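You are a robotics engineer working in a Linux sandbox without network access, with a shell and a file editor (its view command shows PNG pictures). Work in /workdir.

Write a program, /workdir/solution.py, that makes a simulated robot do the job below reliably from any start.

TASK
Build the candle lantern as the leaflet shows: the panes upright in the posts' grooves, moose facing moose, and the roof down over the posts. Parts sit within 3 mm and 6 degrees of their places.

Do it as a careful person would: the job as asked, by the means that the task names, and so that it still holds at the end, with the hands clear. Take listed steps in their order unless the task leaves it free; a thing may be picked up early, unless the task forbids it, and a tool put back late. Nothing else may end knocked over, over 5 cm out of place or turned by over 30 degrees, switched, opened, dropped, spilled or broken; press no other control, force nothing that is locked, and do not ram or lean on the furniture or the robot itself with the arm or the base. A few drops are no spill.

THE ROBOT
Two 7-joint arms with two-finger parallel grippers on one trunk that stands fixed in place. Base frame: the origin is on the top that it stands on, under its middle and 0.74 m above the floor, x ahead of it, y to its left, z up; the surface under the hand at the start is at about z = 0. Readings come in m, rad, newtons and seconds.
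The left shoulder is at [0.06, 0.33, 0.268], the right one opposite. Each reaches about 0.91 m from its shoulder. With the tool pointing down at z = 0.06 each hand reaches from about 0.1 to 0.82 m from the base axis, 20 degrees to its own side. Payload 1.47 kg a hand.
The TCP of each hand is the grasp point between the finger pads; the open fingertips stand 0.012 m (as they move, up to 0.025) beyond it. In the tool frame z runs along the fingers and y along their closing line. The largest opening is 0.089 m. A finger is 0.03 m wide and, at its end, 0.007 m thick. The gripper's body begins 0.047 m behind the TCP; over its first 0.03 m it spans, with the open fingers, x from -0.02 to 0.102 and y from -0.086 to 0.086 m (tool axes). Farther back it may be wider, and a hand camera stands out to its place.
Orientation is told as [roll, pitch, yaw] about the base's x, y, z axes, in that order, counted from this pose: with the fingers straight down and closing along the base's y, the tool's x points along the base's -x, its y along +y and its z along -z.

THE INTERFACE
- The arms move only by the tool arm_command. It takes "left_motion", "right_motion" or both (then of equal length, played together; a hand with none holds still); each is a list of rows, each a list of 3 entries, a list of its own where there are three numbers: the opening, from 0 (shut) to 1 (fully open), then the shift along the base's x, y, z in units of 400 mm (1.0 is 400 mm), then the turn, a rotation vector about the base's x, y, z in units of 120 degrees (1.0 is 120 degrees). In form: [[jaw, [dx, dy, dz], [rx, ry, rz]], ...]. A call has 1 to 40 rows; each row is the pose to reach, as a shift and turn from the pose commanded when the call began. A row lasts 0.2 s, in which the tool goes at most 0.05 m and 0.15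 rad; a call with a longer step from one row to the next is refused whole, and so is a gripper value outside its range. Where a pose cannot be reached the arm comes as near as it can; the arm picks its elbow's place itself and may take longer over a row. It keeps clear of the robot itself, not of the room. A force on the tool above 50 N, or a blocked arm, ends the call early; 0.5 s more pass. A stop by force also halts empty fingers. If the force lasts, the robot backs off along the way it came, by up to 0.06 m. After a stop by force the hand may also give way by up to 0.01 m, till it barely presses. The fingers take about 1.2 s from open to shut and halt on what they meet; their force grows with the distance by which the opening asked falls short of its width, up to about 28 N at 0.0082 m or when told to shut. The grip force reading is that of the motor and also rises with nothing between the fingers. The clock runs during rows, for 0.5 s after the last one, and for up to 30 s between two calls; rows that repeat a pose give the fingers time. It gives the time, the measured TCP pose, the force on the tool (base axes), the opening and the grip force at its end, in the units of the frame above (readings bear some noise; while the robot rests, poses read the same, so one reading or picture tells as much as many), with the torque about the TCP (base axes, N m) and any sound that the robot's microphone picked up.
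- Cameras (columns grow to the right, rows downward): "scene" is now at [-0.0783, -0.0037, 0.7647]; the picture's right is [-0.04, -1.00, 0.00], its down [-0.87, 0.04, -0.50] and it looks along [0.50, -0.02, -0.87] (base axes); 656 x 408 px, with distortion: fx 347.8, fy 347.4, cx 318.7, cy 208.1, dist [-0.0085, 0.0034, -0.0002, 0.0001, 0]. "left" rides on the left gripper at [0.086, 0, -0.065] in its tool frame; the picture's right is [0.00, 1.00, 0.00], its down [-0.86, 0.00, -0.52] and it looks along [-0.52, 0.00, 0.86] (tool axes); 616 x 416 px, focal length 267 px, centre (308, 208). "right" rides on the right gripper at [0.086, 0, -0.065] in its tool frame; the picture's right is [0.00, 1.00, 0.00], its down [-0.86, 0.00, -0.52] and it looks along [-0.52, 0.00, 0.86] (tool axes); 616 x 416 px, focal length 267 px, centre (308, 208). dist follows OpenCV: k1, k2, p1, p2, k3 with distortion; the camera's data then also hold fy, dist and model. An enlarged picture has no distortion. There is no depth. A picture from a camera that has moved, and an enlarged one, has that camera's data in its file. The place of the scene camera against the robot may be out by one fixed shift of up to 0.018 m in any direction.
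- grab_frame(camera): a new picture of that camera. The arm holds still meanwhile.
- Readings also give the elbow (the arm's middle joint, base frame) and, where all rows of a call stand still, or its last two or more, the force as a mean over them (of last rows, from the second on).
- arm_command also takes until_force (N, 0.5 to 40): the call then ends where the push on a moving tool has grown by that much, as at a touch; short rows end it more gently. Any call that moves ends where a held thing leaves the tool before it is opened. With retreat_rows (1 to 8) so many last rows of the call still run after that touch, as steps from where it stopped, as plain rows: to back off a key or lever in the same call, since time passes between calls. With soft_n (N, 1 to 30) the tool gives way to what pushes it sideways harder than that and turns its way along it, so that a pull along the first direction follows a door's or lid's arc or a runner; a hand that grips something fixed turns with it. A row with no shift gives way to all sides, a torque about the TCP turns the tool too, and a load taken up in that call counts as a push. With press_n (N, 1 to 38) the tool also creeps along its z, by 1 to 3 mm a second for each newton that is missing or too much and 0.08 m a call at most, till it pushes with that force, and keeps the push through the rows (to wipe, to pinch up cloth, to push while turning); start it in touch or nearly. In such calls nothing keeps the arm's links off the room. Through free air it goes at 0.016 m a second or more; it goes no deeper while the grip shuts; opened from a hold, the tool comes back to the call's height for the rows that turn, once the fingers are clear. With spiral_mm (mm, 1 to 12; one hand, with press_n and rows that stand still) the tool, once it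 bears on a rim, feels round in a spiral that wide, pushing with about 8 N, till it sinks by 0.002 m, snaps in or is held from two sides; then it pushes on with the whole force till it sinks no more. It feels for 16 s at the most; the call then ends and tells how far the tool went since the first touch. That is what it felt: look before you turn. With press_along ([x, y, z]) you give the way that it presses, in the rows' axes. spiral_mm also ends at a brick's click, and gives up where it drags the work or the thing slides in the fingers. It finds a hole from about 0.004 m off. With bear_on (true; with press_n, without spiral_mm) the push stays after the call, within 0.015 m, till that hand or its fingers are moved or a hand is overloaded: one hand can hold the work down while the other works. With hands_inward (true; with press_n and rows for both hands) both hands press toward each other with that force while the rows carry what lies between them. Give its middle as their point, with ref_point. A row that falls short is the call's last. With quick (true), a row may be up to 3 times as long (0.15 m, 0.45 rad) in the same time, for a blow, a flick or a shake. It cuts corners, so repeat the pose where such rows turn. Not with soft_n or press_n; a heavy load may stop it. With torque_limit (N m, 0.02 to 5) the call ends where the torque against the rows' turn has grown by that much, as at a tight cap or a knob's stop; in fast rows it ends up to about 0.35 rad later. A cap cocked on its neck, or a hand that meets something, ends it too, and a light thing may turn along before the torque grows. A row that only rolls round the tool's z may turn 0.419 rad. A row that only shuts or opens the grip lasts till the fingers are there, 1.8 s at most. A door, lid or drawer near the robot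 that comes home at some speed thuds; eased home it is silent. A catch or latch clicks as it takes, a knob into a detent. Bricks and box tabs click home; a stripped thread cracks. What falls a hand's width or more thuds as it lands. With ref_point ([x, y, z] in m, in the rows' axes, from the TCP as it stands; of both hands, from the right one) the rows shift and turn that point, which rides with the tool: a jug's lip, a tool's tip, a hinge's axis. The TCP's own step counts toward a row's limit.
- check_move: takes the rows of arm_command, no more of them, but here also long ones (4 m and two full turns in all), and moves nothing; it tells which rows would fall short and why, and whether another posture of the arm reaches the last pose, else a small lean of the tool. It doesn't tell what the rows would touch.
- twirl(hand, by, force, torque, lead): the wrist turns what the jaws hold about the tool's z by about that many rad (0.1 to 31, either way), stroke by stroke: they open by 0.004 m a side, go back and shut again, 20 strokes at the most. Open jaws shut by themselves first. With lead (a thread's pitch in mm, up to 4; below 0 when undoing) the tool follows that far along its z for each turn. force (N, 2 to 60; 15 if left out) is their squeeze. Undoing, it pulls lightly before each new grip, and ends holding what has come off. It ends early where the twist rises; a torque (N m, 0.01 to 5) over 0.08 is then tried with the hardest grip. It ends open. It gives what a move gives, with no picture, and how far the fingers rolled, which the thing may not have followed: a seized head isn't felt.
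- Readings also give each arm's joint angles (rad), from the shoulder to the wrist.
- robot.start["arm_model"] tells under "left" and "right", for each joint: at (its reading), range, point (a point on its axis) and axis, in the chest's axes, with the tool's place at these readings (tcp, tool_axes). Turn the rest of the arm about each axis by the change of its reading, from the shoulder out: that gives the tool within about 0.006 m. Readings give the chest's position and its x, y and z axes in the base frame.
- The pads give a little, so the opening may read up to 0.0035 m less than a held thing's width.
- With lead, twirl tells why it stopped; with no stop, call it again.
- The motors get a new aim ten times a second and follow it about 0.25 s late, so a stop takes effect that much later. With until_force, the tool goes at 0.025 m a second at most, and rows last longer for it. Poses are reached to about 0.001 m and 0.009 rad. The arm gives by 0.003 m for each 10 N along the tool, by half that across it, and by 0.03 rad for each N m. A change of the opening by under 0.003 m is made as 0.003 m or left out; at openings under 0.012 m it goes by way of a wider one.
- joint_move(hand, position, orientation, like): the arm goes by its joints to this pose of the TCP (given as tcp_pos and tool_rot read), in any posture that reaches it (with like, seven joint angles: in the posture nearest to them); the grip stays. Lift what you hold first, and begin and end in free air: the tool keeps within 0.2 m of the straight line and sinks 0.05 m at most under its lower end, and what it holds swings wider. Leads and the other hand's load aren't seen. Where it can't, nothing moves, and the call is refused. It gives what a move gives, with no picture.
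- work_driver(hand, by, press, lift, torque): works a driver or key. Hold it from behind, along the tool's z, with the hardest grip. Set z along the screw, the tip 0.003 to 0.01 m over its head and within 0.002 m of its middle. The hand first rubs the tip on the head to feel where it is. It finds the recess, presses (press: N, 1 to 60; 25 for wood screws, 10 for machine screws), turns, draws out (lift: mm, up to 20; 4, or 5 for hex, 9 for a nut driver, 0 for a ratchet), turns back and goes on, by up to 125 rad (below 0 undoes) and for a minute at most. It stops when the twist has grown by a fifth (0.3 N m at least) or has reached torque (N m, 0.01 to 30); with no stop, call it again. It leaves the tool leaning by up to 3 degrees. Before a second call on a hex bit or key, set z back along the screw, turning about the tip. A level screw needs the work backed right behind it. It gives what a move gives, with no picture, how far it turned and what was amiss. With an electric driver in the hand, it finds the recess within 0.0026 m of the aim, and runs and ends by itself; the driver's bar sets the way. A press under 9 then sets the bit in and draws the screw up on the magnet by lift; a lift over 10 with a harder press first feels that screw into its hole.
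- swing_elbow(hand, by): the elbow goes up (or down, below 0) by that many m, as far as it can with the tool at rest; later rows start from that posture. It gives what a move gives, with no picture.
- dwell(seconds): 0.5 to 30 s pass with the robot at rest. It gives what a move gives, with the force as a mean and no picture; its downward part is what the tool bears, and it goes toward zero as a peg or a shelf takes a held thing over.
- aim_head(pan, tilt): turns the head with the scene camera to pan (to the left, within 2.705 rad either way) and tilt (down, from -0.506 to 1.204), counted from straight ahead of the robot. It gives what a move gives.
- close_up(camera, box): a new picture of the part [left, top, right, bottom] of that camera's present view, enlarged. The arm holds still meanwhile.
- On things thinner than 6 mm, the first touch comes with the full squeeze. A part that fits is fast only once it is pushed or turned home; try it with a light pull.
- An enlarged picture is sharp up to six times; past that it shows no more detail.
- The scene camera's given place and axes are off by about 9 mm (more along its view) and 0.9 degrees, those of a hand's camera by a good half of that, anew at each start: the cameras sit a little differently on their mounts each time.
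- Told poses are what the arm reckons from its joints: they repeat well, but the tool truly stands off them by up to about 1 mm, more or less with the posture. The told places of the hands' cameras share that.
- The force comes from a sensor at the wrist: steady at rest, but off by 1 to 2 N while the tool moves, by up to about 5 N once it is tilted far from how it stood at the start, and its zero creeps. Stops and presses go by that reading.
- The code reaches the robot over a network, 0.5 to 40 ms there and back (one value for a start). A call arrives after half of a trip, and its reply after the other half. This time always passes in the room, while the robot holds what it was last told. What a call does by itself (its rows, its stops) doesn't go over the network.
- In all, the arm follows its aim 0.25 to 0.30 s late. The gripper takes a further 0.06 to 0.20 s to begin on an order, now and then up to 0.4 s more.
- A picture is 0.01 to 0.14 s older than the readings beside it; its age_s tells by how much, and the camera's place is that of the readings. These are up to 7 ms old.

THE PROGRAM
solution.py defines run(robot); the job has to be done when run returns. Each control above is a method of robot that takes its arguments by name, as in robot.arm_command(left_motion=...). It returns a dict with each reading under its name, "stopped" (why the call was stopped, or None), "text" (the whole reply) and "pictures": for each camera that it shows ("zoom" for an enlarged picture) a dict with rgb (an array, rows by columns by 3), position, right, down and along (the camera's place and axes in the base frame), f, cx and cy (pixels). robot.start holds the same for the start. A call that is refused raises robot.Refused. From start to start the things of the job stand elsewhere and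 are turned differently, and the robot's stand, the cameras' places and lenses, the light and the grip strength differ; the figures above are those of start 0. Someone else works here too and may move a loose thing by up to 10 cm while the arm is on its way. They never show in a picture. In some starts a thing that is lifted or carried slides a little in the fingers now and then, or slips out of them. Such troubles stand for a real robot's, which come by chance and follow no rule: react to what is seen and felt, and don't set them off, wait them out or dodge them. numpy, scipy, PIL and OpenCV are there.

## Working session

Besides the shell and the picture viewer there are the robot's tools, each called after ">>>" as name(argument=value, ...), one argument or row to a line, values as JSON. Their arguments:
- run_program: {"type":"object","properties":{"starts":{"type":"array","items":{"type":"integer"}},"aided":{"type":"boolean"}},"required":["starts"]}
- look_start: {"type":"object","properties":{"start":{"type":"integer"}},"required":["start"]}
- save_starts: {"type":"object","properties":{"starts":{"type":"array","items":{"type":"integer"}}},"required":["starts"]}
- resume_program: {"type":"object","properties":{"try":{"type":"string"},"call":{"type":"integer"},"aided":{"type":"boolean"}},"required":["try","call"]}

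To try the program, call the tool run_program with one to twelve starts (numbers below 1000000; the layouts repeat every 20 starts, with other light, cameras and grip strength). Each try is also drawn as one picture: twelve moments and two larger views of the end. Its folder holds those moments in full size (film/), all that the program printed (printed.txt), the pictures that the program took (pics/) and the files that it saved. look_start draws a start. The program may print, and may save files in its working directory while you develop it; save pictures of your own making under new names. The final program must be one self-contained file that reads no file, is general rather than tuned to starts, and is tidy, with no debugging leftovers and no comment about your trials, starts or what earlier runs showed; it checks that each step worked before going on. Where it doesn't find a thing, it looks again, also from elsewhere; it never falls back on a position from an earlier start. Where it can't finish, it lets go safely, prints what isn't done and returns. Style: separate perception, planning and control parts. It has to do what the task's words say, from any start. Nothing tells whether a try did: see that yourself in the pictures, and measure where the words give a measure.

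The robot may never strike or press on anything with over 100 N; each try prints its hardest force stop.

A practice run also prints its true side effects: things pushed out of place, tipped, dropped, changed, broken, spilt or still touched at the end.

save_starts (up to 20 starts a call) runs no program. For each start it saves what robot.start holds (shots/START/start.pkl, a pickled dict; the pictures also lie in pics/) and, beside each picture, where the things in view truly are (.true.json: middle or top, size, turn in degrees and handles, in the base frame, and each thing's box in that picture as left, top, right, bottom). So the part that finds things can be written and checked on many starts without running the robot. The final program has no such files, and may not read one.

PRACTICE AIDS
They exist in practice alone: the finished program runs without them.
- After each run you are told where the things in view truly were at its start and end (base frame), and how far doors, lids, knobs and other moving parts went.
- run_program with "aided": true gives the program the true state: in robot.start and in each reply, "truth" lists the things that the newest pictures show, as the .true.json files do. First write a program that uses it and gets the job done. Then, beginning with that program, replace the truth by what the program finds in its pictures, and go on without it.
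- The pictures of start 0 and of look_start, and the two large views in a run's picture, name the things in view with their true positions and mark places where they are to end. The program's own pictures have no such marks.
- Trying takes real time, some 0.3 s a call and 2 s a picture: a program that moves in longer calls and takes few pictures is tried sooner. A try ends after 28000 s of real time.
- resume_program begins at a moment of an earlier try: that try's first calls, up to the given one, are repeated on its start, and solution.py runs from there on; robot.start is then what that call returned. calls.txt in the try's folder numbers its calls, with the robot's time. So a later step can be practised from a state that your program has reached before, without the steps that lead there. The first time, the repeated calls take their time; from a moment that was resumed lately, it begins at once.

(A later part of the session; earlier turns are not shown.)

>>> run_program(
  starts=[333303,2,7,17],
  aided=true,
)

```text
start 333303: the program ran to its end; ended at 495 s after 415 calls; force stops 0; side effects: none; picture: runs/032_start333303/film.png
truly, at the start (base frame, m): lantern base middle [0.369, 0.071, 0.017], turned -180.0 degrees; pillar candle middle [0.223, 0.361, 0.03], turned -104.0 degrees; grooved post middle [0.282, 0.262, 0.075], turned -92.0 degrees; grooved post middle [0.342, 0.26, 0.075], turned -2.0 degrees; grooved post middle [0.28, 0.202, 0.075], turned -2.0 degrees; grooved post middle [0.34, 0.2, 0.075], turned 178.0 degrees; moose pane middle [0.347, -0.122, 0.062], turned -87.0 degrees; pine pane middle [0.353, -0.222, 0.062], turned -87.0 degrees; moose pane middle [0.409, -0.218, 0.062], turned -87.0 degrees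; pine pane middle [0.402, -0.118, 0.062], turned -87.0 degrees; copper roof middle [0.208, -0.292, 0.035], turned -56.0 degrees; pane block middle [0.378, -0.17, 0.012], turned -87.0 degrees; lantern leaflet middle [0.55, 0.02, 0.133], turned -90.0 degrees; post block middle [0.311, 0.231, 0.012], turned -92.0 degrees
truly, at the end (base frame, m): lantern base middle [0.369, 0.071, 0.017], turned -180.0 degrees; grooved post middle [0.415, 0.117, 0.073], turned 0.0 degrees; grooved post middle [0.416, 0.025, 0.073], turned -89.0 degrees; grooved post middle [0.323, 0.116, 0.073], turned 91.0 degrees; grooved post middle [0.324, 0.024, 0.073], turned -180.0 degrees; moose pane middle [0.369, 0.116, 0.078], turned 1.0 degrees; pine pane middle [0.324, 0.07, 0.078], turned -89.0 degrees; moose pane middle [0.37, 0.025, 0.078], turned 1.0 degrees; pine pane middle [0.415, 0.071, 0.078], turned -89.0 degrees; copper roof middle [0.37, 0.071, 0.16], turned 90.0 degrees; filter pad middle [0.351, 0.537, 0.071], turned -90.0 degrees; hollow frame middle [0.351, 0.572, 0.071], turned -90.0 degrees; end plate middle [0.351, 0.502, 0.071], turned -90.0 degrees; filter pad middle [0.351, 0.607, 0.071], turned -90.0 degrees; waffle plate middle [0.351, 0.642, 0.071], turned 90.0 degrees; filter pad middle [0.351, 0.677, 0.071], turned -90.0 degrees
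The lantern is built.
real 864s, 415 calls

start 2: the program ran to its end; ended at 434 s after 385 calls; force stops 0; side effects: none; picture: runs/032_start2/film.png
truly, at the start (base frame, m): lantern base middle [0.173, 0.182, 0.017], turned 53.0 degrees; pillar candle middle [0.432, 0.108, 0.03], turned -107.0 degrees; grooved post middle [0.371, 0.268, 0.075], turned -75.0 degrees; grooved post middle [0.429, 0.283, 0.075], turned 15.0 degrees; grooved post middle [0.386, 0.21, 0.075], turned 15.0 degrees; grooved post middle [0.444, 0.225, 0.075], turned -165.0 degrees; moose pane middle [0.326, -0.146, 0.062], turned -80.0 degrees; pine pane middle [0.344, -0.245, 0.062], turned -80.0 degrees; moose pane middle [0.398, -0.235, 0.062], turned -80.0 degrees; pine pane middle [0.381, -0.137, 0.062], turned -80.0 degrees; copper roof middle [0.195, -0.164, 0.035], turned 145.0 degrees; post block middle [0.408, 0.247, 0.012], turned -75.0 degrees; lantern leaflet middle [0.609, 0.003, 0.133], turned -89.0 degrees; pane block middle [0.362, -0.191, 0.012], turned -80.0 degrees; end plate middle [0.451, 0.502, 0.071], turned -90.0 degrees; filter pad middle [0.451, 0.537, 0.071], turned -90.0 degrees
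truly, at the end (base frame, m): lantern base middle [0.173, 0.182, 0.017], turned 53.0 degrees; pillar candle middle [0.173, 0.182, 0.052], turned -100.0 degrees; grooved post middle [0.165, 0.246, 0.073], turned 53.0 degrees; grooved post middle [0.238, 0.19, 0.073], turned -36.0 degrees; grooved post middle [0.109, 0.173, 0.073], turned 143.0 degrees; grooved post middle [0.182, 0.117, 0.073], turned -128.0 degrees; moose pane middle [0.21, 0.153, 0.078], turned -128.0 degrees; pine pane middle [0.137, 0.209, 0.078], turned -128.0 degrees; moose pane middle [0.397, -0.235, 0.062], turned -79.0 degrees; pine pane middle [0.145, 0.145, 0.078], turned -38.0 degrees; copper roof middle [0.195, -0.164, 0.035], turned 145.0 degrees; pressure gauge middle [0.276, 0.64, 0.021], turned -90.0 degrees; filter pad middle [0.451, 0.537, 0.071], turned -90.0 degrees; hollow frame middle [0.451, 0.572, 0.071], turned -90.0 degrees; end plate middle [0.451, 0.502, 0.071], turned -90.0 degrees; filter pad middle [0.451, 0.607, 0.071], turned -90.0 degrees
  located base [174. 180.]
  located post block [409. 247.]
  located pane block [ 362. -190.]
  located candle [433. 108.]
  located roof [ 194. -163.]
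Setback: that pane shows the other picture
Setback: that pane shows the other picture
Setback: no way to reach the moose pane
Setback: no way to reach the moose pane
Setback: no way to reach the moose pane
Setback: no way to reach the moose pane
Setback: no way to reach the moose pane
Setback: no way to reach the moose pane
Setback: no way to reach the moose pane
Not done: moose pane, roof
real 780s, 385 calls

start 7: the program ran to its end; ended at 821 s after 633 calls; force stops 0; side effects: none; picture: runs/032_start7/film.png
truly, at the start (base frame, m): lantern base middle [0.179, 0.084, 0.017], turned -49.0 degrees; pillar candle middle [0.375, -0.077, 0.03], turned 78.0 degrees; grooved post middle [0.288, 0.336, 0.075], turned -118.0 degrees; grooved post middle [0.341, 0.308, 0.075], turned -28.0 degrees; grooved post middle [0.26, 0.283, 0.075], turned -28.0 degrees; grooved post middle [0.313, 0.255, 0.075], turned 152.0 degrees; moose pane middle [0.27, -0.185, 0.062], turned -82.0 degrees; pine pane middle [0.283, -0.284, 0.062], turned -82.0 degrees; moose pane middle [0.338, -0.276, 0.062], turned -82.0 degrees; pine pane middle [0.325, -0.177, 0.062], turned -82.0 degrees; copper roof middle [0.055, -0.145, 0.035], turned -116.0 degrees; lantern leaflet middle [0.549, 0.052, 0.133], turned -88.0 degrees; post block middle [0.301, 0.296, 0.012], turned -118.0 degrees; pane block middle [0.304, -0.23, 0.012], turned -82.0 degrees; end plate middle [0.351, 0.552, 0.071], turned -90.0 degrees; filter pad middle [0.351, 0.587, 0.071], turned -90.0 degrees
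truly, at the end (base frame, m): lantern base middle [0.18, 0.084, 0.017], turned -49.0 degrees; pillar candle middle [0.18, 0.084, 0.052], turned -35.0 degrees; grooved post middle [0.175, 0.019, 0.073], turned -139.0 degrees; grooved post middle [0.245, 0.079, 0.073], turned -49.0 degrees; grooved post middle [0.184, 0.148, 0.073], turned 42.0 degrees; grooved post middle [0.115, 0.088, 0.073], turned 129.0 degrees; moose pane middle [0.15, 0.118, 0.078], turned 41.0 degrees; pine pane middle [0.145, 0.053, 0.078], turned -49.0 degrees; moose pane middle [0.211, 0.049, 0.078], turned 41.0 degrees; pine pane middle [0.215, 0.113, 0.078], turned -49.0 degrees; copper roof middle [0.187, -0.108, 0.047], turned -151.0 degrees; end plate middle [0.351, 0.552, 0.071], turned -90.0 degrees; filter pad middle [0.351, 0.587, 0.071], turned -90.0 degrees; hollow frame middle [0.351, 0.622, 0.071], turned -90.0 degrees; filter pad middle [0.351, 0.657, 0.071], turned -90.0 degrees; waffle plate middle [0.351, 0.692, 0.071], turned 90.0 degrees
  located base [171.  83.]
  located post block [367. 411.]
  located pane block [ 304. -231.]
  located candle [374. -77.]
  located roof [  55. -145.]
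Setback: the post is not where it was seen
Setback: the moose pane is not in its seat
Setback: the roof slipped out of the fingers
Setback: the roof is not between the fingers
Setback: the roof is not between the fingers
Setback: the roof is not where it was seen
Setback: the roof is not between the fingers
Setback: the roof is not to be found
Setback: the roof is not to be found
Setback: the roof is not where it was seen
Not done: roof
real 1317s, 633 calls

start 17: the program ran to its end; ended at 543 s after 366 calls; force stops 0; side effects: none; picture: runs/032_start17/film.png
truly, at the start (base frame, m): lantern base middle [0.214, 0.15, 0.017], turned -36.0 degrees; pillar candle middle [0.292, -0.072, 0.03], turned -1.0 degrees; grooved post middle [0.412, 0.08, 0.075], turned -120.0 degrees; grooved post middle [0.464, 0.05, 0.075], turned -30.0 degrees; grooved post middle [0.382, 0.028, 0.075], turned -30.0 degrees; grooved post middle [0.433, -0.002, 0.075], turned 150.0 degrees; moose pane middle [0.391, -0.252, 0.062], turned -121.0 degrees; pine pane middle [0.339, -0.337, 0.062], turned -121.0 degrees; moose pane middle [0.387, -0.366, 0.062], turned -121.0 degrees; pine pane middle [0.439, -0.281, 0.062], turned -121.0 degrees; copper roof middle [0.098, -0.186, 0.035], turned -120.0 degrees; pane block middle [0.389, -0.309, 0.012], turned -121.0 degrees; post block middle [0.423, 0.039, 0.012], turned -120.0 degrees; lantern leaflet middle [0.639, -0.082, 0.133], turned -91.0 degrees; end plate middle [0.451, 0.402, 0.071], turned -90.0 degrees
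truly, at the end (base frame, m): lantern base middle [0.214, 0.15, 0.017], turned -36.0 degrees; pillar candle middle [0.214, 0.149, 0.052], turned 8.0 degrees; grooved post middle [0.205, 0.214, 0.073], turned 56.0 degrees; grooved post middle [0.279, 0.16, 0.073], turned -37.0 degrees; grooved post middle [0.15, 0.14, 0.073], turned 146.0 degrees; grooved post middle [0.225, 0.085, 0.073], turned -127.0 degrees; moose pane middle [0.177, 0.177, 0.078], turned -127.0 degrees; pine pane middle [0.188, 0.113, 0.078], turned -37.0 degrees; moose pane middle [0.251, 0.122, 0.078], turned -126.0 degrees; pine pane middle [0.242, 0.187, 0.078], turned -37.0 degrees; copper roof middle [0.214, 0.15, 0.16], turned 143.0 degrees; waffle plate middle [0.451, 0.542, 0.071], turned 90.0 degrees; filter pad middle [0.451, 0.507, 0.071], turned -90.0 degrees; filter pad middle [0.451, 0.577, 0.071], turned -90.0 degrees; hollow frame middle [0.451, 0.472, 0.071], turned -90.0 degrees; filter pad middle [0.451, 0.437, 0.071], turned -90.0 degrees
  located base [217. 143.]
  located post block [423.  37.]
  located pane block [ 389. -311.]
  located candle [291. -72.]
  located roof [  95. -186.]
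The lantern is built.
real 902s, 366 calls
```

```bash
cd /workdir; ls; wc -l dev/p*.py; cat build.sh; ls runs | tail -30
```

```text
build.sh
ctx
dev
dev_bak_021
dev_bak_023
dev_bak_025
dev_bak_026
dev_bak_029
ed.py
inj.sh
lastlook.py
lg
m1.png
m2.png
m3.png
m4.png
m5.png
measure.py
mont.py
pics
runs
shots
solution.py
start0
   136 dev/p1_geom.py
   340 dev/p2_shapes.py
   439 dev/p3_percept.py
   110 dev/p3a_hunt.py
   162 dev/p3b_bench.py
   380 dev/p4_plan.py
   229 dev/p5_control.py
   491 dev/p6_job.py
    83 dev/p9_debug.py
  2370 total
#!/bin/bash
cd /workdir/dev
cat p1_geom.py p2_shapes.py p3_percept.py p3a_hunt.py p3b_bench.py p4_plan.py p5_control.py p6_job.py > ../solution.py
[ "$1" = final ] || cat p9_debug.py >> ../solution.py
python3 -c "import ast;ast.parse(open('/workdir/solution.py').read())"
029_start10
029_start11
029_start12
029_start13
029_start14
029_start15
029_start16
029_start17
029_start18
029_start19
030_start12344
030_start271829
030_start333303
030_start40406
030_start51841
030_start5550
030_start608
030_start64331
030_start7300
030_start8765
030_start902
030_start99987
031_start10
031_start17
031_start2
031_start7
032_start17
032_start2
032_start333303
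032_start7
```

```bash
cd /workdir; cat dev/p6_job.py
```

```text
# ======================================================================================
# The job
# ======================================================================================

MOST_ATTEMPTS, MOST_SETBACKS_IN_A_ROW = 40, 7


class Job:
    def __init__(self, robot):
        self.robot, self.bench, self.head = robot, Bench(), Head(robot)
        self.arms = {side: Arm(robot, side, self.bench) for side in SHOULDERS}
        self.busy = "left"
        self.giver = None    # the arm that holds a part up for the other one
        self.failed = []     # (side, hand pose) of picks and puts that did not work

    def use(self, side):
        """The arm of this side, once the other one is out of its way."""
        for other, arm in self.arms.items():
            if other != side and arm is not self.giver:
                arm.park()
        self.busy = side
        return self.arms[side]

    # ---- getting to know the bench ----

    def calibrate(self, arm, slack):
        """Learns where the hand's camera sits from pictures of the base, and measures the base."""
        base, views, sightings = self.bench.base, [], []
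        for choices in calibration_poses(arm.side, base.pose):
            if not arm.visit(choices):
                continue
            view = arm.look_at(base, margin=0.02 if sightings else slack + 0.02)
            if not sightings and not self.bench.follow(view, base, slack + 0.015, least=0.3):
                continue
            fit = base_in_camera(view, base.pose, 0.014, 0.014, self.bench.blockers(view, base))
            if fit.support > GOOD_FIT:
                views.append(view)
                sightings.append((view.hand, fit.pose))
                arm.mount, base.place, _ = calibrate_mount(sightings, CAMERA_MOUNT)
        if len(views) < 3:
            raise Setback("the base is not where it was seen")
        sightings = []
        for view in views:
            view.camera = view.camera.at(view.hand @ arm.mount)
            fit = base_in_camera(view, base.pose, 0.002, 0.003, self.bench.blockers(view, base))
            sightings.append((view.hand, fit.pose))
        arm.mount, base.place, errors = calibrate_mount(sightings, CAMERA_MOUNT)
        if errors.max() > 2 * MM:
            raise Setback("the pictures of the base disagree")

    def prepare(self):
        """Finds all the things, and learns from the base where the three cameras truly sit."""
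        bench = self.bench
        self.head.aim(0, 1.1)
        overview = self.overview()
        bench.discover(overview)
        base = bench.base
        if base.lost:
            self.look_around(base)
        close = self.head.look(apply(base.pose, square(BASE_HALF + 0.02, 0.01)))
        seen = base_in_camera(close, base.pose, 0.008, 0.04, bench.blockers(close, base))
        self.calibrate(self.use("right"), 0.04)
        if seen.support > GOOD_FIT:
            camera = base.pose @ inverse(seen.pose)
            self.head.correction = inverse(self.head.lens.pose) @ camera
            bench.discover(View(overview.rgb, overview.camera.at(camera)))
            bench.base = base
        self.calibrate(self.use("left"), 0.01)
        for thing in bench.racks + bench.parts:
            if thing.lost:
                self.look_around(thing)

    def overview(self):
        for arm in self.arms.values():
            arm.park()
        return self.head.look_at_bench()

    def take_stock(self):
        """Looks the bench over for things that were moved."""
        view, bench = self.overview(), self.bench
        for thing in [bench.base] + [rack for rack in bench.racks if bench.standing_in(rack)] + bench.standing_in(None):
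            before = thing.place
            if bench.follow(view, thing) and bench.shift_of(thing, before) < 0.012:
                thing.place = before

    def inspect(self, arm, thing, yaw, measure):
        """Looks at a thing from close by, if need be from a second side, till `measure` accepts the
        picture.  Returns whether it did."""
        choices = vantages(arm.side, thing, yaw)
        subjects = [thing] if thing.fallen or not thing.holder else [thing, thing.holder]
        for _ in range(2):
            if not arm.visit(choices):
                break
            if measure(arm.look_at(*subjects, margin=0.02)):
                return True
            choices = [hand for hand in choices if abs(wrap(yaw_of(hand) - yaw_of(arm.aim))) > 0.9]
        return False

    def look_over(self, thing, measure):
        """Inspects a thing with the arm that is better placed for it."""
        side = min(SHOULDERS, key=lambda side: abs(np.linalg.norm(thing.pose[:2, 3] - SHOULDERS[side]) - 0.33))
        self.arms[side].opening = FULL_OPENING
        return self.inspect(self.use(side), thing, bearing(side, thing.pose[:3, 3]) + np.pi, measure)

    def look_around(self, thing):
        """Finds an upright thing that is hidden from the head, with the hands' cameras."""
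        for place in sorted(LOOKOUTS, key=lambda place: np.linalg.norm(place - thing.pose[:2, 3])):
            if self.look_over(Thing(REGION, upright(*place)), lambda view: self.bench.locate(view, thing)):
                return
        raise Setback(f"the {thing.shape.name} is not to be found")

    def search(self, part):
        """Looks for a lost part: standing as before, or fallen at the likeliest places of the bench."""
        bench, views, last = self.bench, [self.overview()], part.middle
        part.place, part.holder, part.lost, part.fallen = part.home.place, part.home.holder, False, False
        if ((part.holder or bench.follow(views[0], part, reach=1.0))
                and self.look_over(part, lambda view: bench.measure_part(view, part))):
            return
        bench.lose(part)
        if part.shape is ROOF:
            return self.look_around(part)
        seen, others = [], [last[:2]] + sorted(SEARCH_PLACES, key=lambda place: np.linalg.norm(place - last[:2]))
        while len(seen) < 8:
            score, T = bench.hunt(views, part)
            places = [apply(T, part.shape.middle)[:2]] + others
            unseen = [place for place in places if all(np.linalg.norm(place - old) > 0.07 for old in seen)]
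            if score > GOOD_MATCH and unseen[0] is not places[0]:
                part.place, part.lost, part.fallen = T, False, True
                return
            seen.append(unseen[0])
            self.look_over(Thing(PATCH, upright(*unseen[0])), views.append)

    # ---- taking a part ----

    def choose(self, plans):
        """The easiest plan that the robot confirms it can reach, with room to spare if there is one."""
        plans = [plan for plan in plans if np.isfinite(plan.cost)]
        plans.sort(key=lambda plan: plan.cost + 0.5 * (plan.side != self.busy)
                   + 4 * sum(plan.repeats(*failure) for failure in self.failed))
        for margin in (0.012, 0.003):
            out_of_reach, tried = set(), 0
            for plan in plans:
                hands = plan.hands[:1] if self.giver else plan.hands
                ends = {(plan.side, *hand.round(2).flat): hand for hand in hands}
                if out_of_reach & ends.keys():
                    continue
                arm = self.use(plan.side)
                if arm.can_work_at(hands, margin):
                    return plan
                out_of_reach |= {key for key, hand in ends.items() if not arm.can_work_at([hand], margin)}
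                tried += 1
                if tried > 30:
                    break
        return None

    def plan_taking(self, parts):
        """A plan for one of these parts.  Fallen ones come first, as they may lie in the way.  One that
        offers no grip waits for the others and is then pushed into the open; if even that cannot be
        done, what hems it in is built in before its turn."""
        bench, sides = self.bench, [side for side, arm in self.arms.items() if arm is not self.giver]
        fallen = [part for part in parts if part.fallen]
        lying = [] if self.giver else fallen
        beside = [other for part in lying for other in bench.things() if other in bench.loose_parts()
                  and other.shape is not ROOF and np.linalg.norm((other.middle - part.middle)[:2]) < 0.12]

        def plans(planner, some):
            return [plan for part in some for side in sides for plan in planner(bench, part, side)]

        plan = (self.choose(plans(top_plans, fallen) + plans(side_plans, lying))
                or self.choose(plans(top_plans, [part for part in parts if not part.fallen]))
                or self.choose(plans(pushing_plans, lying)))
        for other in sorted(beside, key=lambda other: np.linalg.norm(other.middle - lying[0].middle)):
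            plan = plan or self.choose(plans(top_plans, [other]))
        if not plan:
            for part in lying:
                bench.lose(part)
            raise Setback(f"no way to reach the {parts[0].shape.name}")
        return plan

    def pick_by_top(self, arm, plan):
        part, hand = plan.part, plan.hands[0]
        arrived = arm.go(hand, step=0.005, guard=6)
        spread = (0, 0.003, 0, 0, 0, 0.03) if part.shape in PANES else on_bench(0.003, 0.03)
        if part.fallen:
            spread = np.maximum(spread, (0.002, 0.003, 0.003, 0.04, 0.04, 0.04))
        else:
            part.home = Thing(part.shape, part.place, part.holder)
        if not (arrived and self.bench.measure(arm.look_at(part), part, spread, part.pose @ pose(part.shape.middle))):
            raise Setback(f"the {part.shape.name} is not between the fingers")
        arm.grasp(part, plan.grip)
        part.fallen = False

    @staticmethod
    def pick_by_side(arm, plan):
        """The fingertips feel for what the part lies on, and leave room to grow longer as they shut."""
        grip, hand = plan.grip, plan.hands[0]
        growth = finger_reach(grip.width) - finger_reach(grip.opening)
        if not (arm.go(backed_off(hand, 0.006), step=0.005, guard=4)
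                and arm.go(backed_off(hand, -growth - 0.004 * (grip.depth > 0)), step=0.001, guard=3)):
            arm.go(backed_off(arm.aim, growth))
        if arm.aim[2, 3] - hand[2, 3] > 0.7 * abs(grip.depth) + 0.005:
            raise Setback(f"the fingers do not get round the {plan.part.shape.name}")
        arm.grasp(plan.part, grip)

    def push_clear(self, arm, plan):
        start, end = plan.hands
        arm.go(start, step=0.004, guard=3)
        if arm.aim[2, 3] - start[2, 3] > 0.003:
            raise Setback(f"the fingers do not get behind the {plan.part.shape.name}")
        arm.go(at_height(end, arm.aim[2, 3]), step=0.005, guard=4)
        arm.go(shifted(arm.aim, 0.1 * (start - end)[:3, 3] + 0.02 * UP), step=0.01)
        self.bench.lose(plan.part)

    def take(self, parts):
        """Measures one of these parts and takes it, or pushes it clear.  Returns the arm."""
        plan = self.plan_taking(parts)
        arm, part, name = self.use(plan.side), plan.part, plan.part.shape.name
        arm.opening = HANDLING[part.shape].opening
        if not self.inspect(arm, part, yaw_of(plan.hands[0]), lambda view: self.bench.measure_part(view, part)):
            self.bench.lose(part)
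            raise Setback(f"the {name} is not where it was seen")
        if part.shape.name != name:
            raise Setback("that pane shows the other picture")
        plan = self.plan_taking([part])
        if plan.part is not part:
            return self.take([plan.part])
        arm = self.use(plan.side)
        arm.opening = plan.grip.opening if plan.grip else 0.0
        try:
            arm.travel(backed_off(plan.hands[0], 0.055))
            {Handling: self.pick_by_top, SideGrip: self.pick_by_side}.get(type(plan.grip), self.push_clear)(arm, plan)
        except Setback:
            self.failed.append((arm.side, plan.hands[0]))
            self.bench.lose(part)
            raise
        return arm

    @contextmanager
    def serving(self, giver):
        """Makes an arm stand still as a holder and an obstacle, till the other arm has left it."""
        self.giver = giver
        self.bench.other_hand = Thing(hand_shape(giver.grip.width), np.eye(4), giver.hand)
        try:
            yield
        finally:
            try:
                self.use(giver.side)
            finally:
                self.giver = self.bench.other_hand = None

    def hand_over(self, giver):
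        """One hand holds a fallen part upright by its side, and the other takes it by its top."""
        part = giver.load
        giver.offer(offers(self.bench, giver.side, inverse(part.place)))
        with self.serving(giver):
            part.holder = self.bench.other_hand
            try:
                taker = self.take([part])
            except (Setback, self.robot.Refused):
                part.put(part.pose, giver.hand)
                part.lost = False
                raise
            giver.load = None
            giver.set_opening(giver.grip.opening)
            giver.go(giver.aim @ pose(0.055 * UP), step=0.01)
        return self.use(taker.side)

    def fetch(self, parts):
        """Gets one of these parts into a hand in a way that suits a seat.  Returns the arm, or None if
        a fallen part had to be brought to a better place first."""
        for part in parts:
            if part.lost:
                self.search(part)
        if all(part.lost for part in parts):
            raise Setback(f"the {parts[0].shape.name} is not to be found")
        arm = self.take([part for part in parts if not part.lost])
        part = arm.load
        if not part:
            return None
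        arm.go(shifted(arm.aim, (0, 0, 0.025)), step=0.006)
        if not part.fallen:
            return arm
        arm.go(at_height(arm.aim, HOVER + 0.03), step=0.015)
        self.bench.measure_part(arm.look_at(part, margin=0.02), part)
        giver = min(SHOULDERS, key=lambda side: partner_cost(self.bench, part, side) + 3 * (side != arm.side))
        if giver == arm.side and leaves_room(part.shape, inverse(part.place)):
            return self.hand_over(arm)
        return self.lay_down(arm, giver)

    def lay_down(self, arm, giver):
        """Lays a part that is held by its side on a free spot, where the giver can take it well."""
        part = arm.load
        plan = self.choose(laying_plans(self.bench, part, arm.side, giver))
        if not plan:
            raise Setback(f"no place to lay the {part.shape.name} down")
        hand, = plan.hands
        arm.travel(shifted(hand, (0, 0, 0.045)))
        arm.go(shifted(hand, (0, 0, -0.008)), step=0.003, guard=3)
        self.let_go(arm, hand @ part.place, None)

    def stow(self, arm):
        """Puts the held part back where it stood, or else down on a free spot of the bench."""
        part = arm.load
        if part.fallen:
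            return self.lay_down(arm, arm.side)
        home, hold = straightened(part.home.pose), inverse(part.place)
        places = [(like, part.home.holder) for like in like_poses(part.shape, home)]
        places.sort(key=lambda place: strain(arm.side, place[0] @ hold))
        spots = [upright(*spot, 0, yaw_of(part.pose)) for spot in free_spots(self.bench, part, home[:2, 3])[::5]]
        for T, holder in places[:2] + [(spot, None) for spot in spots]:
            if np.isfinite(strain(arm.side, T @ hold)) and arm.visit([shifted(T @ hold, (0, 0, 0.045))]):
                arm.go(shifted(T @ hold, (0, 0, -0.004)), step=0.003, guard=5)
                if part.pose[2, 3] - T[2, 3] < 0.013:
                    return self.let_go(arm, T, holder)
        raise Setback(f"no place to put the {part.shape.name} down")

    # ---- fitting it ----

    def feel_pane(self, arm, seat, posts):
        """Touches a post's top twice with the pane's foot, to learn how far the pane has slid and
        swung.  Returns whether it hung level."""
        pane, touches, yaw = arm.load, [], yaw_of(self.bench.base.pose @ seat)
        tops = [apply(post.pose, (-0.002, -0.002, POST_LENGTH)) for post in posts]
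        choices = [(top, [upright(*top, yaw) @ pose((along, 0, 0)) @ inverse(pane.place) for along in (-0.014, 0.014)])
                   for top in tops]
        top, hands = min(choices, key=lambda choice: max(strain(arm.side, hand) for hand in choice[1]))
        for hand in hands:
            arm.go(at_height(hand, arm.aim[2, 3]), step=0.02)
            if arm.go(shifted(hand, (0, 0, -0.012)), step=0.001, guard=3):
                raise Setback("the pane does not meet the post")
            touches.append(apply(inverse(arm.hand.pose), top))
            arm.go(shifted(arm.aim, (0, 0, 0.018)), step=0.01)
        pane.place, level = felt_pane(pane.place, touches)
        return level

    def measure_load(self, arm):
        part = arm.load
        view = arm.look_at(Thing(PANE_END, part.place, arm.hand) if part.shape in PANES else part, margin=0.022)
        fit = held_part(view, part.shape, part.pose)
        if fit.support < GOOD_FIT:
            raise Setback(f"the {part.shape.name} is not as it was in the fingers")
        part.put(fit.pose, arm.hand)

    def measure_seat(self, arm, posts):
        """Measures the lantern, and returns the middle between the tops of these posts."""
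        base = self.bench.base
        view = arm.look_at(base, *posts)
        if not self.bench.measure_lantern(view, 0.006):
            raise Setback("the base is not where it was seen")
        tops = []
        for post in posts:
            fit = EdgeFit(view, POST, post.pose, (0, 0, 0, 0.02, 0.02, 0.03), self.bench.blockers(view, post),
                          post.pose @ pose((0, 0, TENON))).best()
            tops.append(apply(fit.pose if fit.support > GOOD_FIT else post.pose, (0, 0, POST_LENGTH)))
        return np.mean(tops, axis=0) if posts else None

    def insert(self, arm, seat):
        """Brings the held part down into its seat.  Returns whether it got there."""
        part, base = arm.load, self.bench.base
        is_pane = part.shape in PANES
        posts = self.bench.posts_beside(seat) if is_pane else []
        mouth = {CANDLE: CUP_TOP, POST: BASE_TOP}.get(part.shape, POST_TOP)

        def holding(T):
            return T @ inverse(part.place)

        hover = holding(at_height(base.pose @ seat, mouth + SLIDE_ROOM))
        aside = [shifted(hover, step * unit(hover[:3, 0] * (1, 1, 0))) for step in (0.035, 0.02)]
        if not arm.visit(aside * (part.shape is ROOF) + [hover]):
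            raise Setback(f"no way to bring the {part.shape.name}")
        between_tops = self.measure_seat(arm, posts)
        if is_pane:
            if not any(self.feel_pane(arm, seat, posts) for _ in range(4)):
                raise Setback("the pane keeps moving in the fingers")
            arm.go(holding(at_height(base.pose @ seat, mouth + 0.03)), step=0.02)
        self.measure_load(arm)
        goal = base.pose @ seat
        entry = at_height(goal, mouth)
        if is_pane:
            entry[:2, 3] = between_tops[:2]
            way = pane_entry(entry)
        else:
            way = [shifted(entry, (0, 0, 0.004)), shifted(entry, (0, 0, -0.005))]
        if part.shape is ROOF:
            arm.go(holding(shifted(entry, (0, 0, 0.018))), step=0.02)
        unloaded = arm.force
        if arm.settle(holding(way[0])) and all(arm.go(holding(T), 0.0015, 0.015, guard=4 if is_pane else 6)
                                               and not (is_pane and arm.force - unloaded > 1.8) for T in way[1:]):
            above = shifted(holding(goal), (0, 0, 0.004))
            poses = straight(arm.aim, above, 0.005) if above[2, 3] < arm.aim[2, 3] else [arm.aim]
            arm.follow(poses + straight(poses[-1], shifted(above, (0, 0, -0.007)), 0.001), guard=6)
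        if part.pose[2, 3] - goal[2, 3] < (0.010 if is_pane else 0.003):
            return True
        arm.go(at_height(arm.aim, hover[2, 3]), step=0.008)
        return False

    def let_go(self, arm, T, holder):
        part, arm.load = arm.load, None
        part.put(T, holder)
        arm.set_opening(arm.grip.opening)
        arm.go(shifted(arm.aim, (0, 0, 0.04)), step=0.012)

    def is_seated(self, view, part):
        seat = part.place
        self.bench.measure_lantern(view, 0.006)
        seen = self.bench.measure(view, part, (0.002, 0.002, 0, 0.02, 0.02, 0.04 if part.shape.period else 0))
        part.place = seat
        return seen

    def fit(self, arm):
        """Sets the held part into a seat, and checks that it sits there."""
        part, base = arm.load, self.bench.base
        plan = self.choose(top_plans(self.bench, part, arm.side))
        if not plan:
            raise Setback(f"no way to bring the {part.shape.name}")
        seat = plan.seat
        for _ in range(3):
            try:
                if self.insert(arm, seat):
                    break
            except FallsShort:
                arm.free_elbow()
        else:
            self.failed.append((arm.side, plan.hands[0]))
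            raise Setback(f"the {part.shape.name} does not go in")
        self.let_go(arm, base.pose @ seat, base)
        if not self.inspect(arm, part, yaw_of(arm.aim), lambda view: self.is_seated(view, part)):
            self.bench.lose(part)
            raise Setback(f"the {part.shape.name} is not in its seat")

    # ---- the whole ----

    def next_parts(self):
        """The loose parts of the leaflet's first step that has any."""
        steps = ([part for part in self.bench.loose_parts() if part.shape in shapes] for shapes in LEAFLET_STEPS)
        return next(filter(None, steps), [])

    def holder(self):
        return next((arm for arm in self.arms.values() if arm.load), None)

    def work(self):
        """Does the leaflet's steps.  After a setback it takes stock; a part that will not go in twice
        is put down and taken anew."""
        ready, setbacks = False, 0
        for _ in range(MOST_ATTEMPTS):
            try:
                if not ready:
                    self.prepare()
                    ready = True
                elif setbacks:
                    self.take_stock()
                    if self.holder() and (setbacks % 2 == 0 or self.holder().load.fallen):
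                        self.stow(self.holder())
                if not self.next_parts():
                    return True
                arm = self.holder() or self.fetch(self.next_parts())
                if arm:
                    self.fit(arm)
                    setbacks = 0
            except (Setback, self.robot.Refused) as setback:
                print("Setback:", setback)
                setbacks += 1
                if setbacks > MOST_SETBACKS_IN_A_ROW:
                    break
        return False

    def wind_up(self):
        """Puts down what a hand still holds and takes the arms away."""
        for arm in self.arms.values():
            try:
                if arm.load:
                    self.stow(arm)
                arm.park()
            except (Setback, self.robot.Refused) as setback:
                print("Setback:", setback)

    def missing(self):
        """The names of the parts that are not in the lantern."""
        names = [shape.name for shape in (CANDLE, *[POST] * 4, *[MOOSE] * 2, *[PINE] * 2, ROOF)]
        for part in self.bench.standing_in(self.bench.base) if self.bench.base else []:
            names.remove(part.shape.name)
        return names


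def run(robot):
    job = Job(robot)
    done = job.work()
    job.wind_up()
    print("The lantern is built." if done else "Not done: " + ", ".join(job.missing()))
```

```bash
cd /workdir; cat dev/p3b_bench.py dev/p3a_hunt.py
```

```text
GOOD_FIT, SURE_FIT, GOOD_MATCH = 0.55, 0.65, 0.4
STANDING = 0.25   # a part that leans less than this can be taken by its top


class Bench:
    """What is known of the things on the bench, and how pictures renew it."""

    def __init__(self):
        self.mast, self.wall = Thing(MAST, np.eye(4)), Thing(WALL, upright(BENCH_HIGH[0] - 0.16, 0))
        self.fixtures = [self.mast, self.wall, Thing(NEIGHBOUR, np.eye(4))]
        self.base = self.leaflet = self.other_hand = None
        self.racks, self.parts, self.prints = [], [], {}

    def things(self, but=()):
        known = self.fixtures + [self.base, self.leaflet, self.other_hand] + self.racks + self.parts
        return [thing for thing in known if thing is not None and thing not in but and not thing.lost]

    def lose(self, part):
        """Notes that a part is no longer where it was."""
        part.put(part.pose)
        part.lost, part.shape = True, PLAIN_POST if part.shape is POST else part.shape

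    def standing_in(self, holder):
        return [part for part in self.parts if part.holder is holder and not (part.lost or part.fallen)]

    def loose_parts(self):
        return [part for part in self.parts if part.holder is not self.base]

    def posts_beside(self, seat):
        return [part for part in self.standing_in(self.base)
                if part.shape is POST and distance(part.place, seat) < 0.055]

    def free_seats(self, shape):
        """Where such a part can go now.  A pane needs its two posts, and faces its like."""
        seated = self.standing_in(self.base)
        seats = [seat for seat in SEATS[shape] if all(distance(seat, part.place) > 0.01 for part in seated)]
        if shape not in PANES:
            return seats
        return [seat for seat in seats if len(self.posts_beside(seat)) == 2 and all(
            (distance(seat, pane.place) > 0.08) == (pane.shape is shape) for pane in seated if pane.shape in PANES)]

    def blockers(self, view, thing, but=()):
        """The bodies that may hide parts of the thing."""
        near = [other for other in self.things(but=[thing, *but, *self.fixtures])
                if distance(other.pose, thing.pose) < 0.35]
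        return view.fingers + [solid for other in near for solid in other.solids()]

    def whole(self, thing):
        """The shape of a thing with all that stands in it."""
        members = [(part.shape, part.place) for part in self.standing_in(thing)]
        if not members:
            return thing.shape
        return joined(thing.shape.name, [(thing.shape, np.eye(4))] + members, thing.shape.period)

    def pick_out(self, view, shape, low, high, yaws=None):
        """The best place of the shape that is on the bench, not in the leaflet's pictures.  Seen from
        above by a hand, things show less of their colours."""
        fits, faint = [], 0.4 if view.hand is None else 0.15
        for score, place in likely_places(view, shape, low, high, yaws):
            printed = self.leaflet and self.leaflet.solids()[0].gap(place[:3, 3] + 0.01 * UP) < 0
            if score > faint and not printed:
                fit = EdgeFit(view, shape, place, on_bench(0.008, 0.12 if shape.period else 0),
                              view.fingers).best()
                fits.append((score + fit.support / 2, fit))
        return max(fits, key=lambda pair: pair[0])[1] if fits else None

    def discover(self, view):
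        """Starts afresh from a picture of the whole bench.  What it does not show is noted as lost."""
        post_rack, pane_rack = Thing(POST_RACK, np.eye(4)), Thing(PANE_RACK, np.eye(4))
        candle, roof = Thing(CANDLE, np.eye(4)), Thing(ROOF, np.eye(4))
        self.base, self.leaflet, self.racks = Thing(BASE, np.eye(4)), None, [post_rack, pane_rack]
        self.parts = ([candle, roof] + [Thing(PLAIN_POST, hole, post_rack) for hole in POST_HOLES]
                      + [Thing(SLOTTED_PANE, slot, pane_rack) for slot in PANE_SLOTS])
        fit = self.pick_out(view, LEAFLET, (0.35, -0.3), (0.7, 0.3), np.arange(-0.5, 0.51, 0.025))
        if fit:
            self.leaflet, self.wall.place = Thing(LEAFLET, fit.pose), upright(fit.pose[0, 3], 0)
        for thing in (self.base, post_rack, pane_rack, candle, roof):
            thing.lost = not self.locate(view, thing, least=0.45)

    def locate(self, view, thing, least=SURE_FIT):
        """Finds an upright thing anywhere on the bench, with what stands in it.  Returns whether it did."""
        fit = self.pick_out(view, self.whole(thing), BENCH_LOW, BENCH_HIGH)
        if fit is None or fit.support < least:
            return False
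        thing.place, thing.lost = fit.pose, False
        for part in [thing] + self.standing_in(thing):
            part.home = Thing(part.shape, part.place, part.holder)
        if thing.shape is PANE_RACK:
            self.prints = {pane: mooseness(view, pane.pose) for pane in self.standing_in(thing)}
            self.name_panes()
        return True

    def name_panes(self):
        """The two reddest panes are the moose."""
        for pane, shape in zip(sorted(self.prints, key=self.prints.get), (PINE, PINE, MOOSE, MOOSE)):
            pane.shape = shape

    def follow(self, view, thing, reach=0.13, least=GOOD_FIT):
        """Finds an upright thing again that may have been moved.  Returns whether it did."""
        low, high = np.clip(thing.pose[:2, 3] + [[-reach], [reach]], BENCH_LOW - 0.05, BENCH_HIGH + 0.05)
        yaws = yaw_of(thing.pose) + np.arange(-0.8, 0.81, 0.08) if thing.shape.period else None
        fit = self.pick_out(view, self.whole(thing), low, high, yaws)
        if fit is None or fit.support < least:
            return False
        thing.place = fit.pose
        return True

    @staticmethod
    def shift_of(thing, before):
        """How far the thing's farthest point is from where it was."""
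        return np.linalg.norm(thing.points() - apply(before, thing.shape.skeleton), axis=1).max()

    def measure(self, view, thing, spread, frame=None, least=GOOD_FIT):
        """Renews the thing's pose from a close view.  Returns whether the thing was there."""
        fit = EdgeFit(view, thing.shape, thing.pose, spread, self.blockers(view, thing), frame).best()
        if fit.support < least:
            return False
        thing.put(fit.pose, thing.holder)
        return True

    def measure_lantern(self, view, slack):
        """Renews the base's pose from the edges of the base and of the posts in it."""
        posts = [part for part in self.standing_in(self.base) if part.shape is POST]
        shape = joined("lantern", [(BASE, np.eye(4))] + [(POST, post.place) for post in posts])
        blockers = self.blockers(view, self.base, but=posts)
        fit = EdgeFit(view, shape, self.base.pose, on_bench(slack, 0.05), blockers).best()
        if fit.support >= GOOD_FIT:
            self.base.place = fit.pose
        return fit.support >= GOOD_FIT

    def measure_part(self, view, part):
        """Measures a part that is to be taken.  Returns whether it was there."""
        shape, blockers = PLAIN_POST if part.shape is POST else part.shape, self.blockers(view, part)
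        if part.fallen:
            fit = fallen_part(view, shape, part.pose, blockers)
        elif shape in PANES:
            guess = straightened(part.pose)
            fit = EdgeFit(view, SLOTTED_PANE, guess, (0.006, 0.006, 0, 0.045, 0, 0.02), blockers,
                          guess @ pose((0, 0, 0.009))).best()
            if not edge_strength(view, shape.telltale, shape, fit.pose, blockers) > GOOD_FIT:
                return False
        else:
            spread = on_bench(0.007, 0.05) if shape is PLAIN_POST else on_bench(0.012, 0.08 if shape.period else 0)
            fit = EdgeFit(view, shape, part.pose, spread, blockers).best()
        if fit.support < GOOD_FIT:
            return False
        if shape is PLAIN_POST and lean_of(fit.pose) < STANDING:
            fit.pose, clearness = groove_turn(view, fit.pose, blockers)
            if clearness < 0.2:
                return False
            part.shape = POST
        part.put(fit.pose, part.holder)
        if shape in PANES and not part.fallen:
            self.prints[part] += 4 * mooseness(view, part.pose)
            self.name_panes()
        return True

    def hunt(self, views, part):
        """The score and the pose of the best match for a lost part in these views."""
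        return Hunt(views, part.shape, self.things(but=[self.mast])).best()


class Hunt:
    """Finds a fallen part in any pose: the pose in which its skin covers most of its tones and its
    sketch lies best on edges, in all the views together.  What known things account for counts
    neither for nor against a pose."""

    TONES, EDGES, HEIGHT = 0.3, 2.0, 0.7    # the weights in a pose's score

    def __init__(self, views, shape, things):
        self.views, self.shape, self.random = views, shape, np.random.default_rng(0)
        tones, middles, areas = zip(*shape.skin)
        kinds = list(dict.fromkeys(tones))
        self.layers = np.array([kinds.index(kind) for kind in tones])
        self.patches = np.array(middles) - shape.middle
        self.areas = np.array(areas) / (np.linalg.norm(areas, axis=1).sum() / 4)
        lines = [np.linspace(a, b, round(np.linalg.norm(b - a) / 0.014) + 1) for a, b in shape.sketch]
        self.strokes = np.concatenate([path(line) for line in lines]) - shape.middle
        self.length = np.linalg.norm(self.strokes[:, 1] - self.strokes[:, 0], axis=1).sum()
        self.ranges = [view.camera.eye[2] / -view.camera.pose[2, 2] for view in views]
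        self.tone_maps, self.unexplained = [], []
        for view, far in zip(views, self.ranges):
            scale = view.camera.f / far
            hidden = view.covered_by([thing for thing in things if thing.shape.middle[2] > RACK_TOP], 0.002 * scale)
            self.tone_maps.append(np.array([self.evidence(view, kind, things, hidden, scale) for kind in kinds]))
            for thing in things:
                edges = view.camera.pixels(apply(thing.pose, thing.shape.edges)).astype(np.int32)
                cv2.polylines(hidden, edges, False, 1, int(0.003 * scale) + 1)
            self.unexplained.append(1 - hidden)

    @staticmethod
    def evidence(view, tones, things, hidden, scale):
        """From 1 where a pixel shows the first of these tones to -1 where it shows none of them."""
        layers = []
        for tone, most in zip(tones, (1.0, 0.5)):
            alike = [thing for thing in things if thing.shape.middle[2] > RACK_TOP and (
                tone in ("ink", "walnut") or not thing.shape.skin or tone in thing.shape.skin[0][0])]
            ceiling = most * (1 - view.covered_by(alike, 0.002 * scale))
            layers.append(np.clip(2 * view.colours[tone] - 1, hidden - 1, ceiling))
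        return cv2.GaussianBlur(np.max(layers, axis=0), (0, 0), 0.0025 * scale)

    @lru_cache(maxsize=3)
    def edge_maps(self, reach):
        out = []
        for view, far, unexplained in zip(self.views, self.ranges, self.unexplained):
            pixels = max(1, round(reach * view.camera.f / far))
            disc = cv2.getStructuringElement(cv2.MORPH_ELLIPSE, (2 * pixels + 1,) * 2)
            spread = [cv2.GaussianBlur(cv2.dilate(edges * unexplained, disc), (0, 0), 0.5 + pixels / 2)
                      for edges in view.edge_maps]
            out.append((np.array(spread) - 0.3) * unexplained)
        return out

    @staticmethod
    def lookup(maps, layers, view, pixels):
        at = np.clip(pixels + 0.5, 0, view.camera.size - 1).astype(int)
        return maps[layers, at[..., 1], at[..., 0]] * view.camera.shows(pixels)

    def scores(self, turns, middles, reach):
        turns = turns.as_matrix().transpose(0, 2, 1)
        patches, areas = self.patches @ turns + middles[:, None], self.areas @ turns
        starts, ends = (self.strokes[:, k] @ turns + middles[:, None] for k in (0, 1))
        total = 0
        for view, far, tones, edges in zip(self.views, self.ranges, self.tone_maps, self.edge_maps(reach)):
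            rays = view.camera.eye - patches
            shown = np.maximum((areas * rays).sum(axis=-1), 0) / np.linalg.norm(rays, axis=-1) ** 3 * far ** 2
            agreement = self.lookup(tones, self.layers, view, view.camera.pixels(patches))
            total += self.TONES * (shown * agreement).sum(axis=1)
            apart = ramp(shown.sum(axis=1, keepdims=True), -0.2, 0.6)    # seen edge-on, the strokes run together
            first, last = view.camera.pixels(starts), view.camera.pixels(ends)
            runs = (last - first) @ (1, 1j)
            facing = np.rint((np.angle(runs) + QUARTER) / np.pi * DIRECTIONS).astype(int) % DIRECTIONS
            shown = apart * np.abs(runs) * far / view.camera.f / self.length
            total += self.EDGES * (shown * self.lookup(edges, facing, view, (first + last) / 2)).sum(axis=1)
        return total / min(len(self.views), 3) - self.HEIGHT * middles[:, 2]

    def grounded(self, turns, middles):
        """The middles, lifted where the part would sink into the bench."""
        depth = -(turns.as_matrix()[:, 2] @ self.strokes[:, 0].T).min(axis=1)
        return np.c_[middles[:, :2], np.maximum(middles[:, 2], depth)]

    def seeds(self, count):
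        """Points over the bench that show the part's tone."""
        points = self.random.uniform(np.r_[BENCH_LOW - 0.05, 0], np.r_[BENCH_HIGH + 0.1, 0.07], (300000, 3))
        weights = sum(np.maximum(self.lookup(maps, 0, view, view.camera.pixels(points)), 0)
                      for view, maps in zip(self.views, self.tone_maps)) ** 3 + 1e-9
        return self.random.choice(points, count, p=weights / weights.sum())

    def best(self, count=20000, climbers=80, tries=24):
        """The score and the pose of the best of many that climb from random poses, most of them lying."""
        yaws, flips = self.random.uniform(0, 2 * np.pi, count), self.random.integers(0, 2, count)
        tilts = self.random.normal(0, 1, (count, 2)) * self.random.choice([0.05, 0.25, 1.0], (count, 1))
        turns = Rotation.from_euler("ZXZ", np.c_[yaws, tilts[:, 0] + QUARTER, tilts[:, 1] + np.pi * flips])
        middles = self.grounded(turns, self.seeds(count) + self.random.normal(0, 0.012, (count, 3)))
        scores = np.concatenate([self.scores(turns[k:k + 2000], middles[k:k + 2000], 0.004)
                                 for k in range(0, count, 2000)])
        for step in np.geomspace(0.012, 0.0005, 36):
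            kept = np.argsort(-scores)[:climbers if step > 0.003 else climbers // 4]
            parents = np.repeat(kept, tries)
            changes = self.random.normal(0, step, (len(parents), 6)) * (self.random.random((len(parents), 6)) < 0.5)
            changes[::tries] = 0
            flips = np.zeros((len(parents), 3))
            flips[1::tries, 0], flips[2::tries, 1], flips[3::tries, 1] = np.pi, QUARTER, -QUARTER
            nudges = changes[:, 3:] / (0.05, 0.05, 0.02)
            turns = turns[parents] * Rotation.from_rotvec(flips) * Rotation.from_rotvec(nudges)
            middles = self.grounded(turns, middles[parents] + turns.apply(changes[:, :3]))
            scores = self.scores(turns, middles, 0.004 if step > 0.005 else 0.002 if step > 0.0015 else 0.001)
            winners = np.arange(len(kept)) * tries + scores.reshape(-1, tries).argmax(axis=1)
            turns, middles, scores = turns[winners], middles[winners], scores[winners]
        k = scores.argmax()
        return float(scores[k]), pose(middles[k], turns[k].as_rotvec()) @ pose(-self.shape.middle)
```

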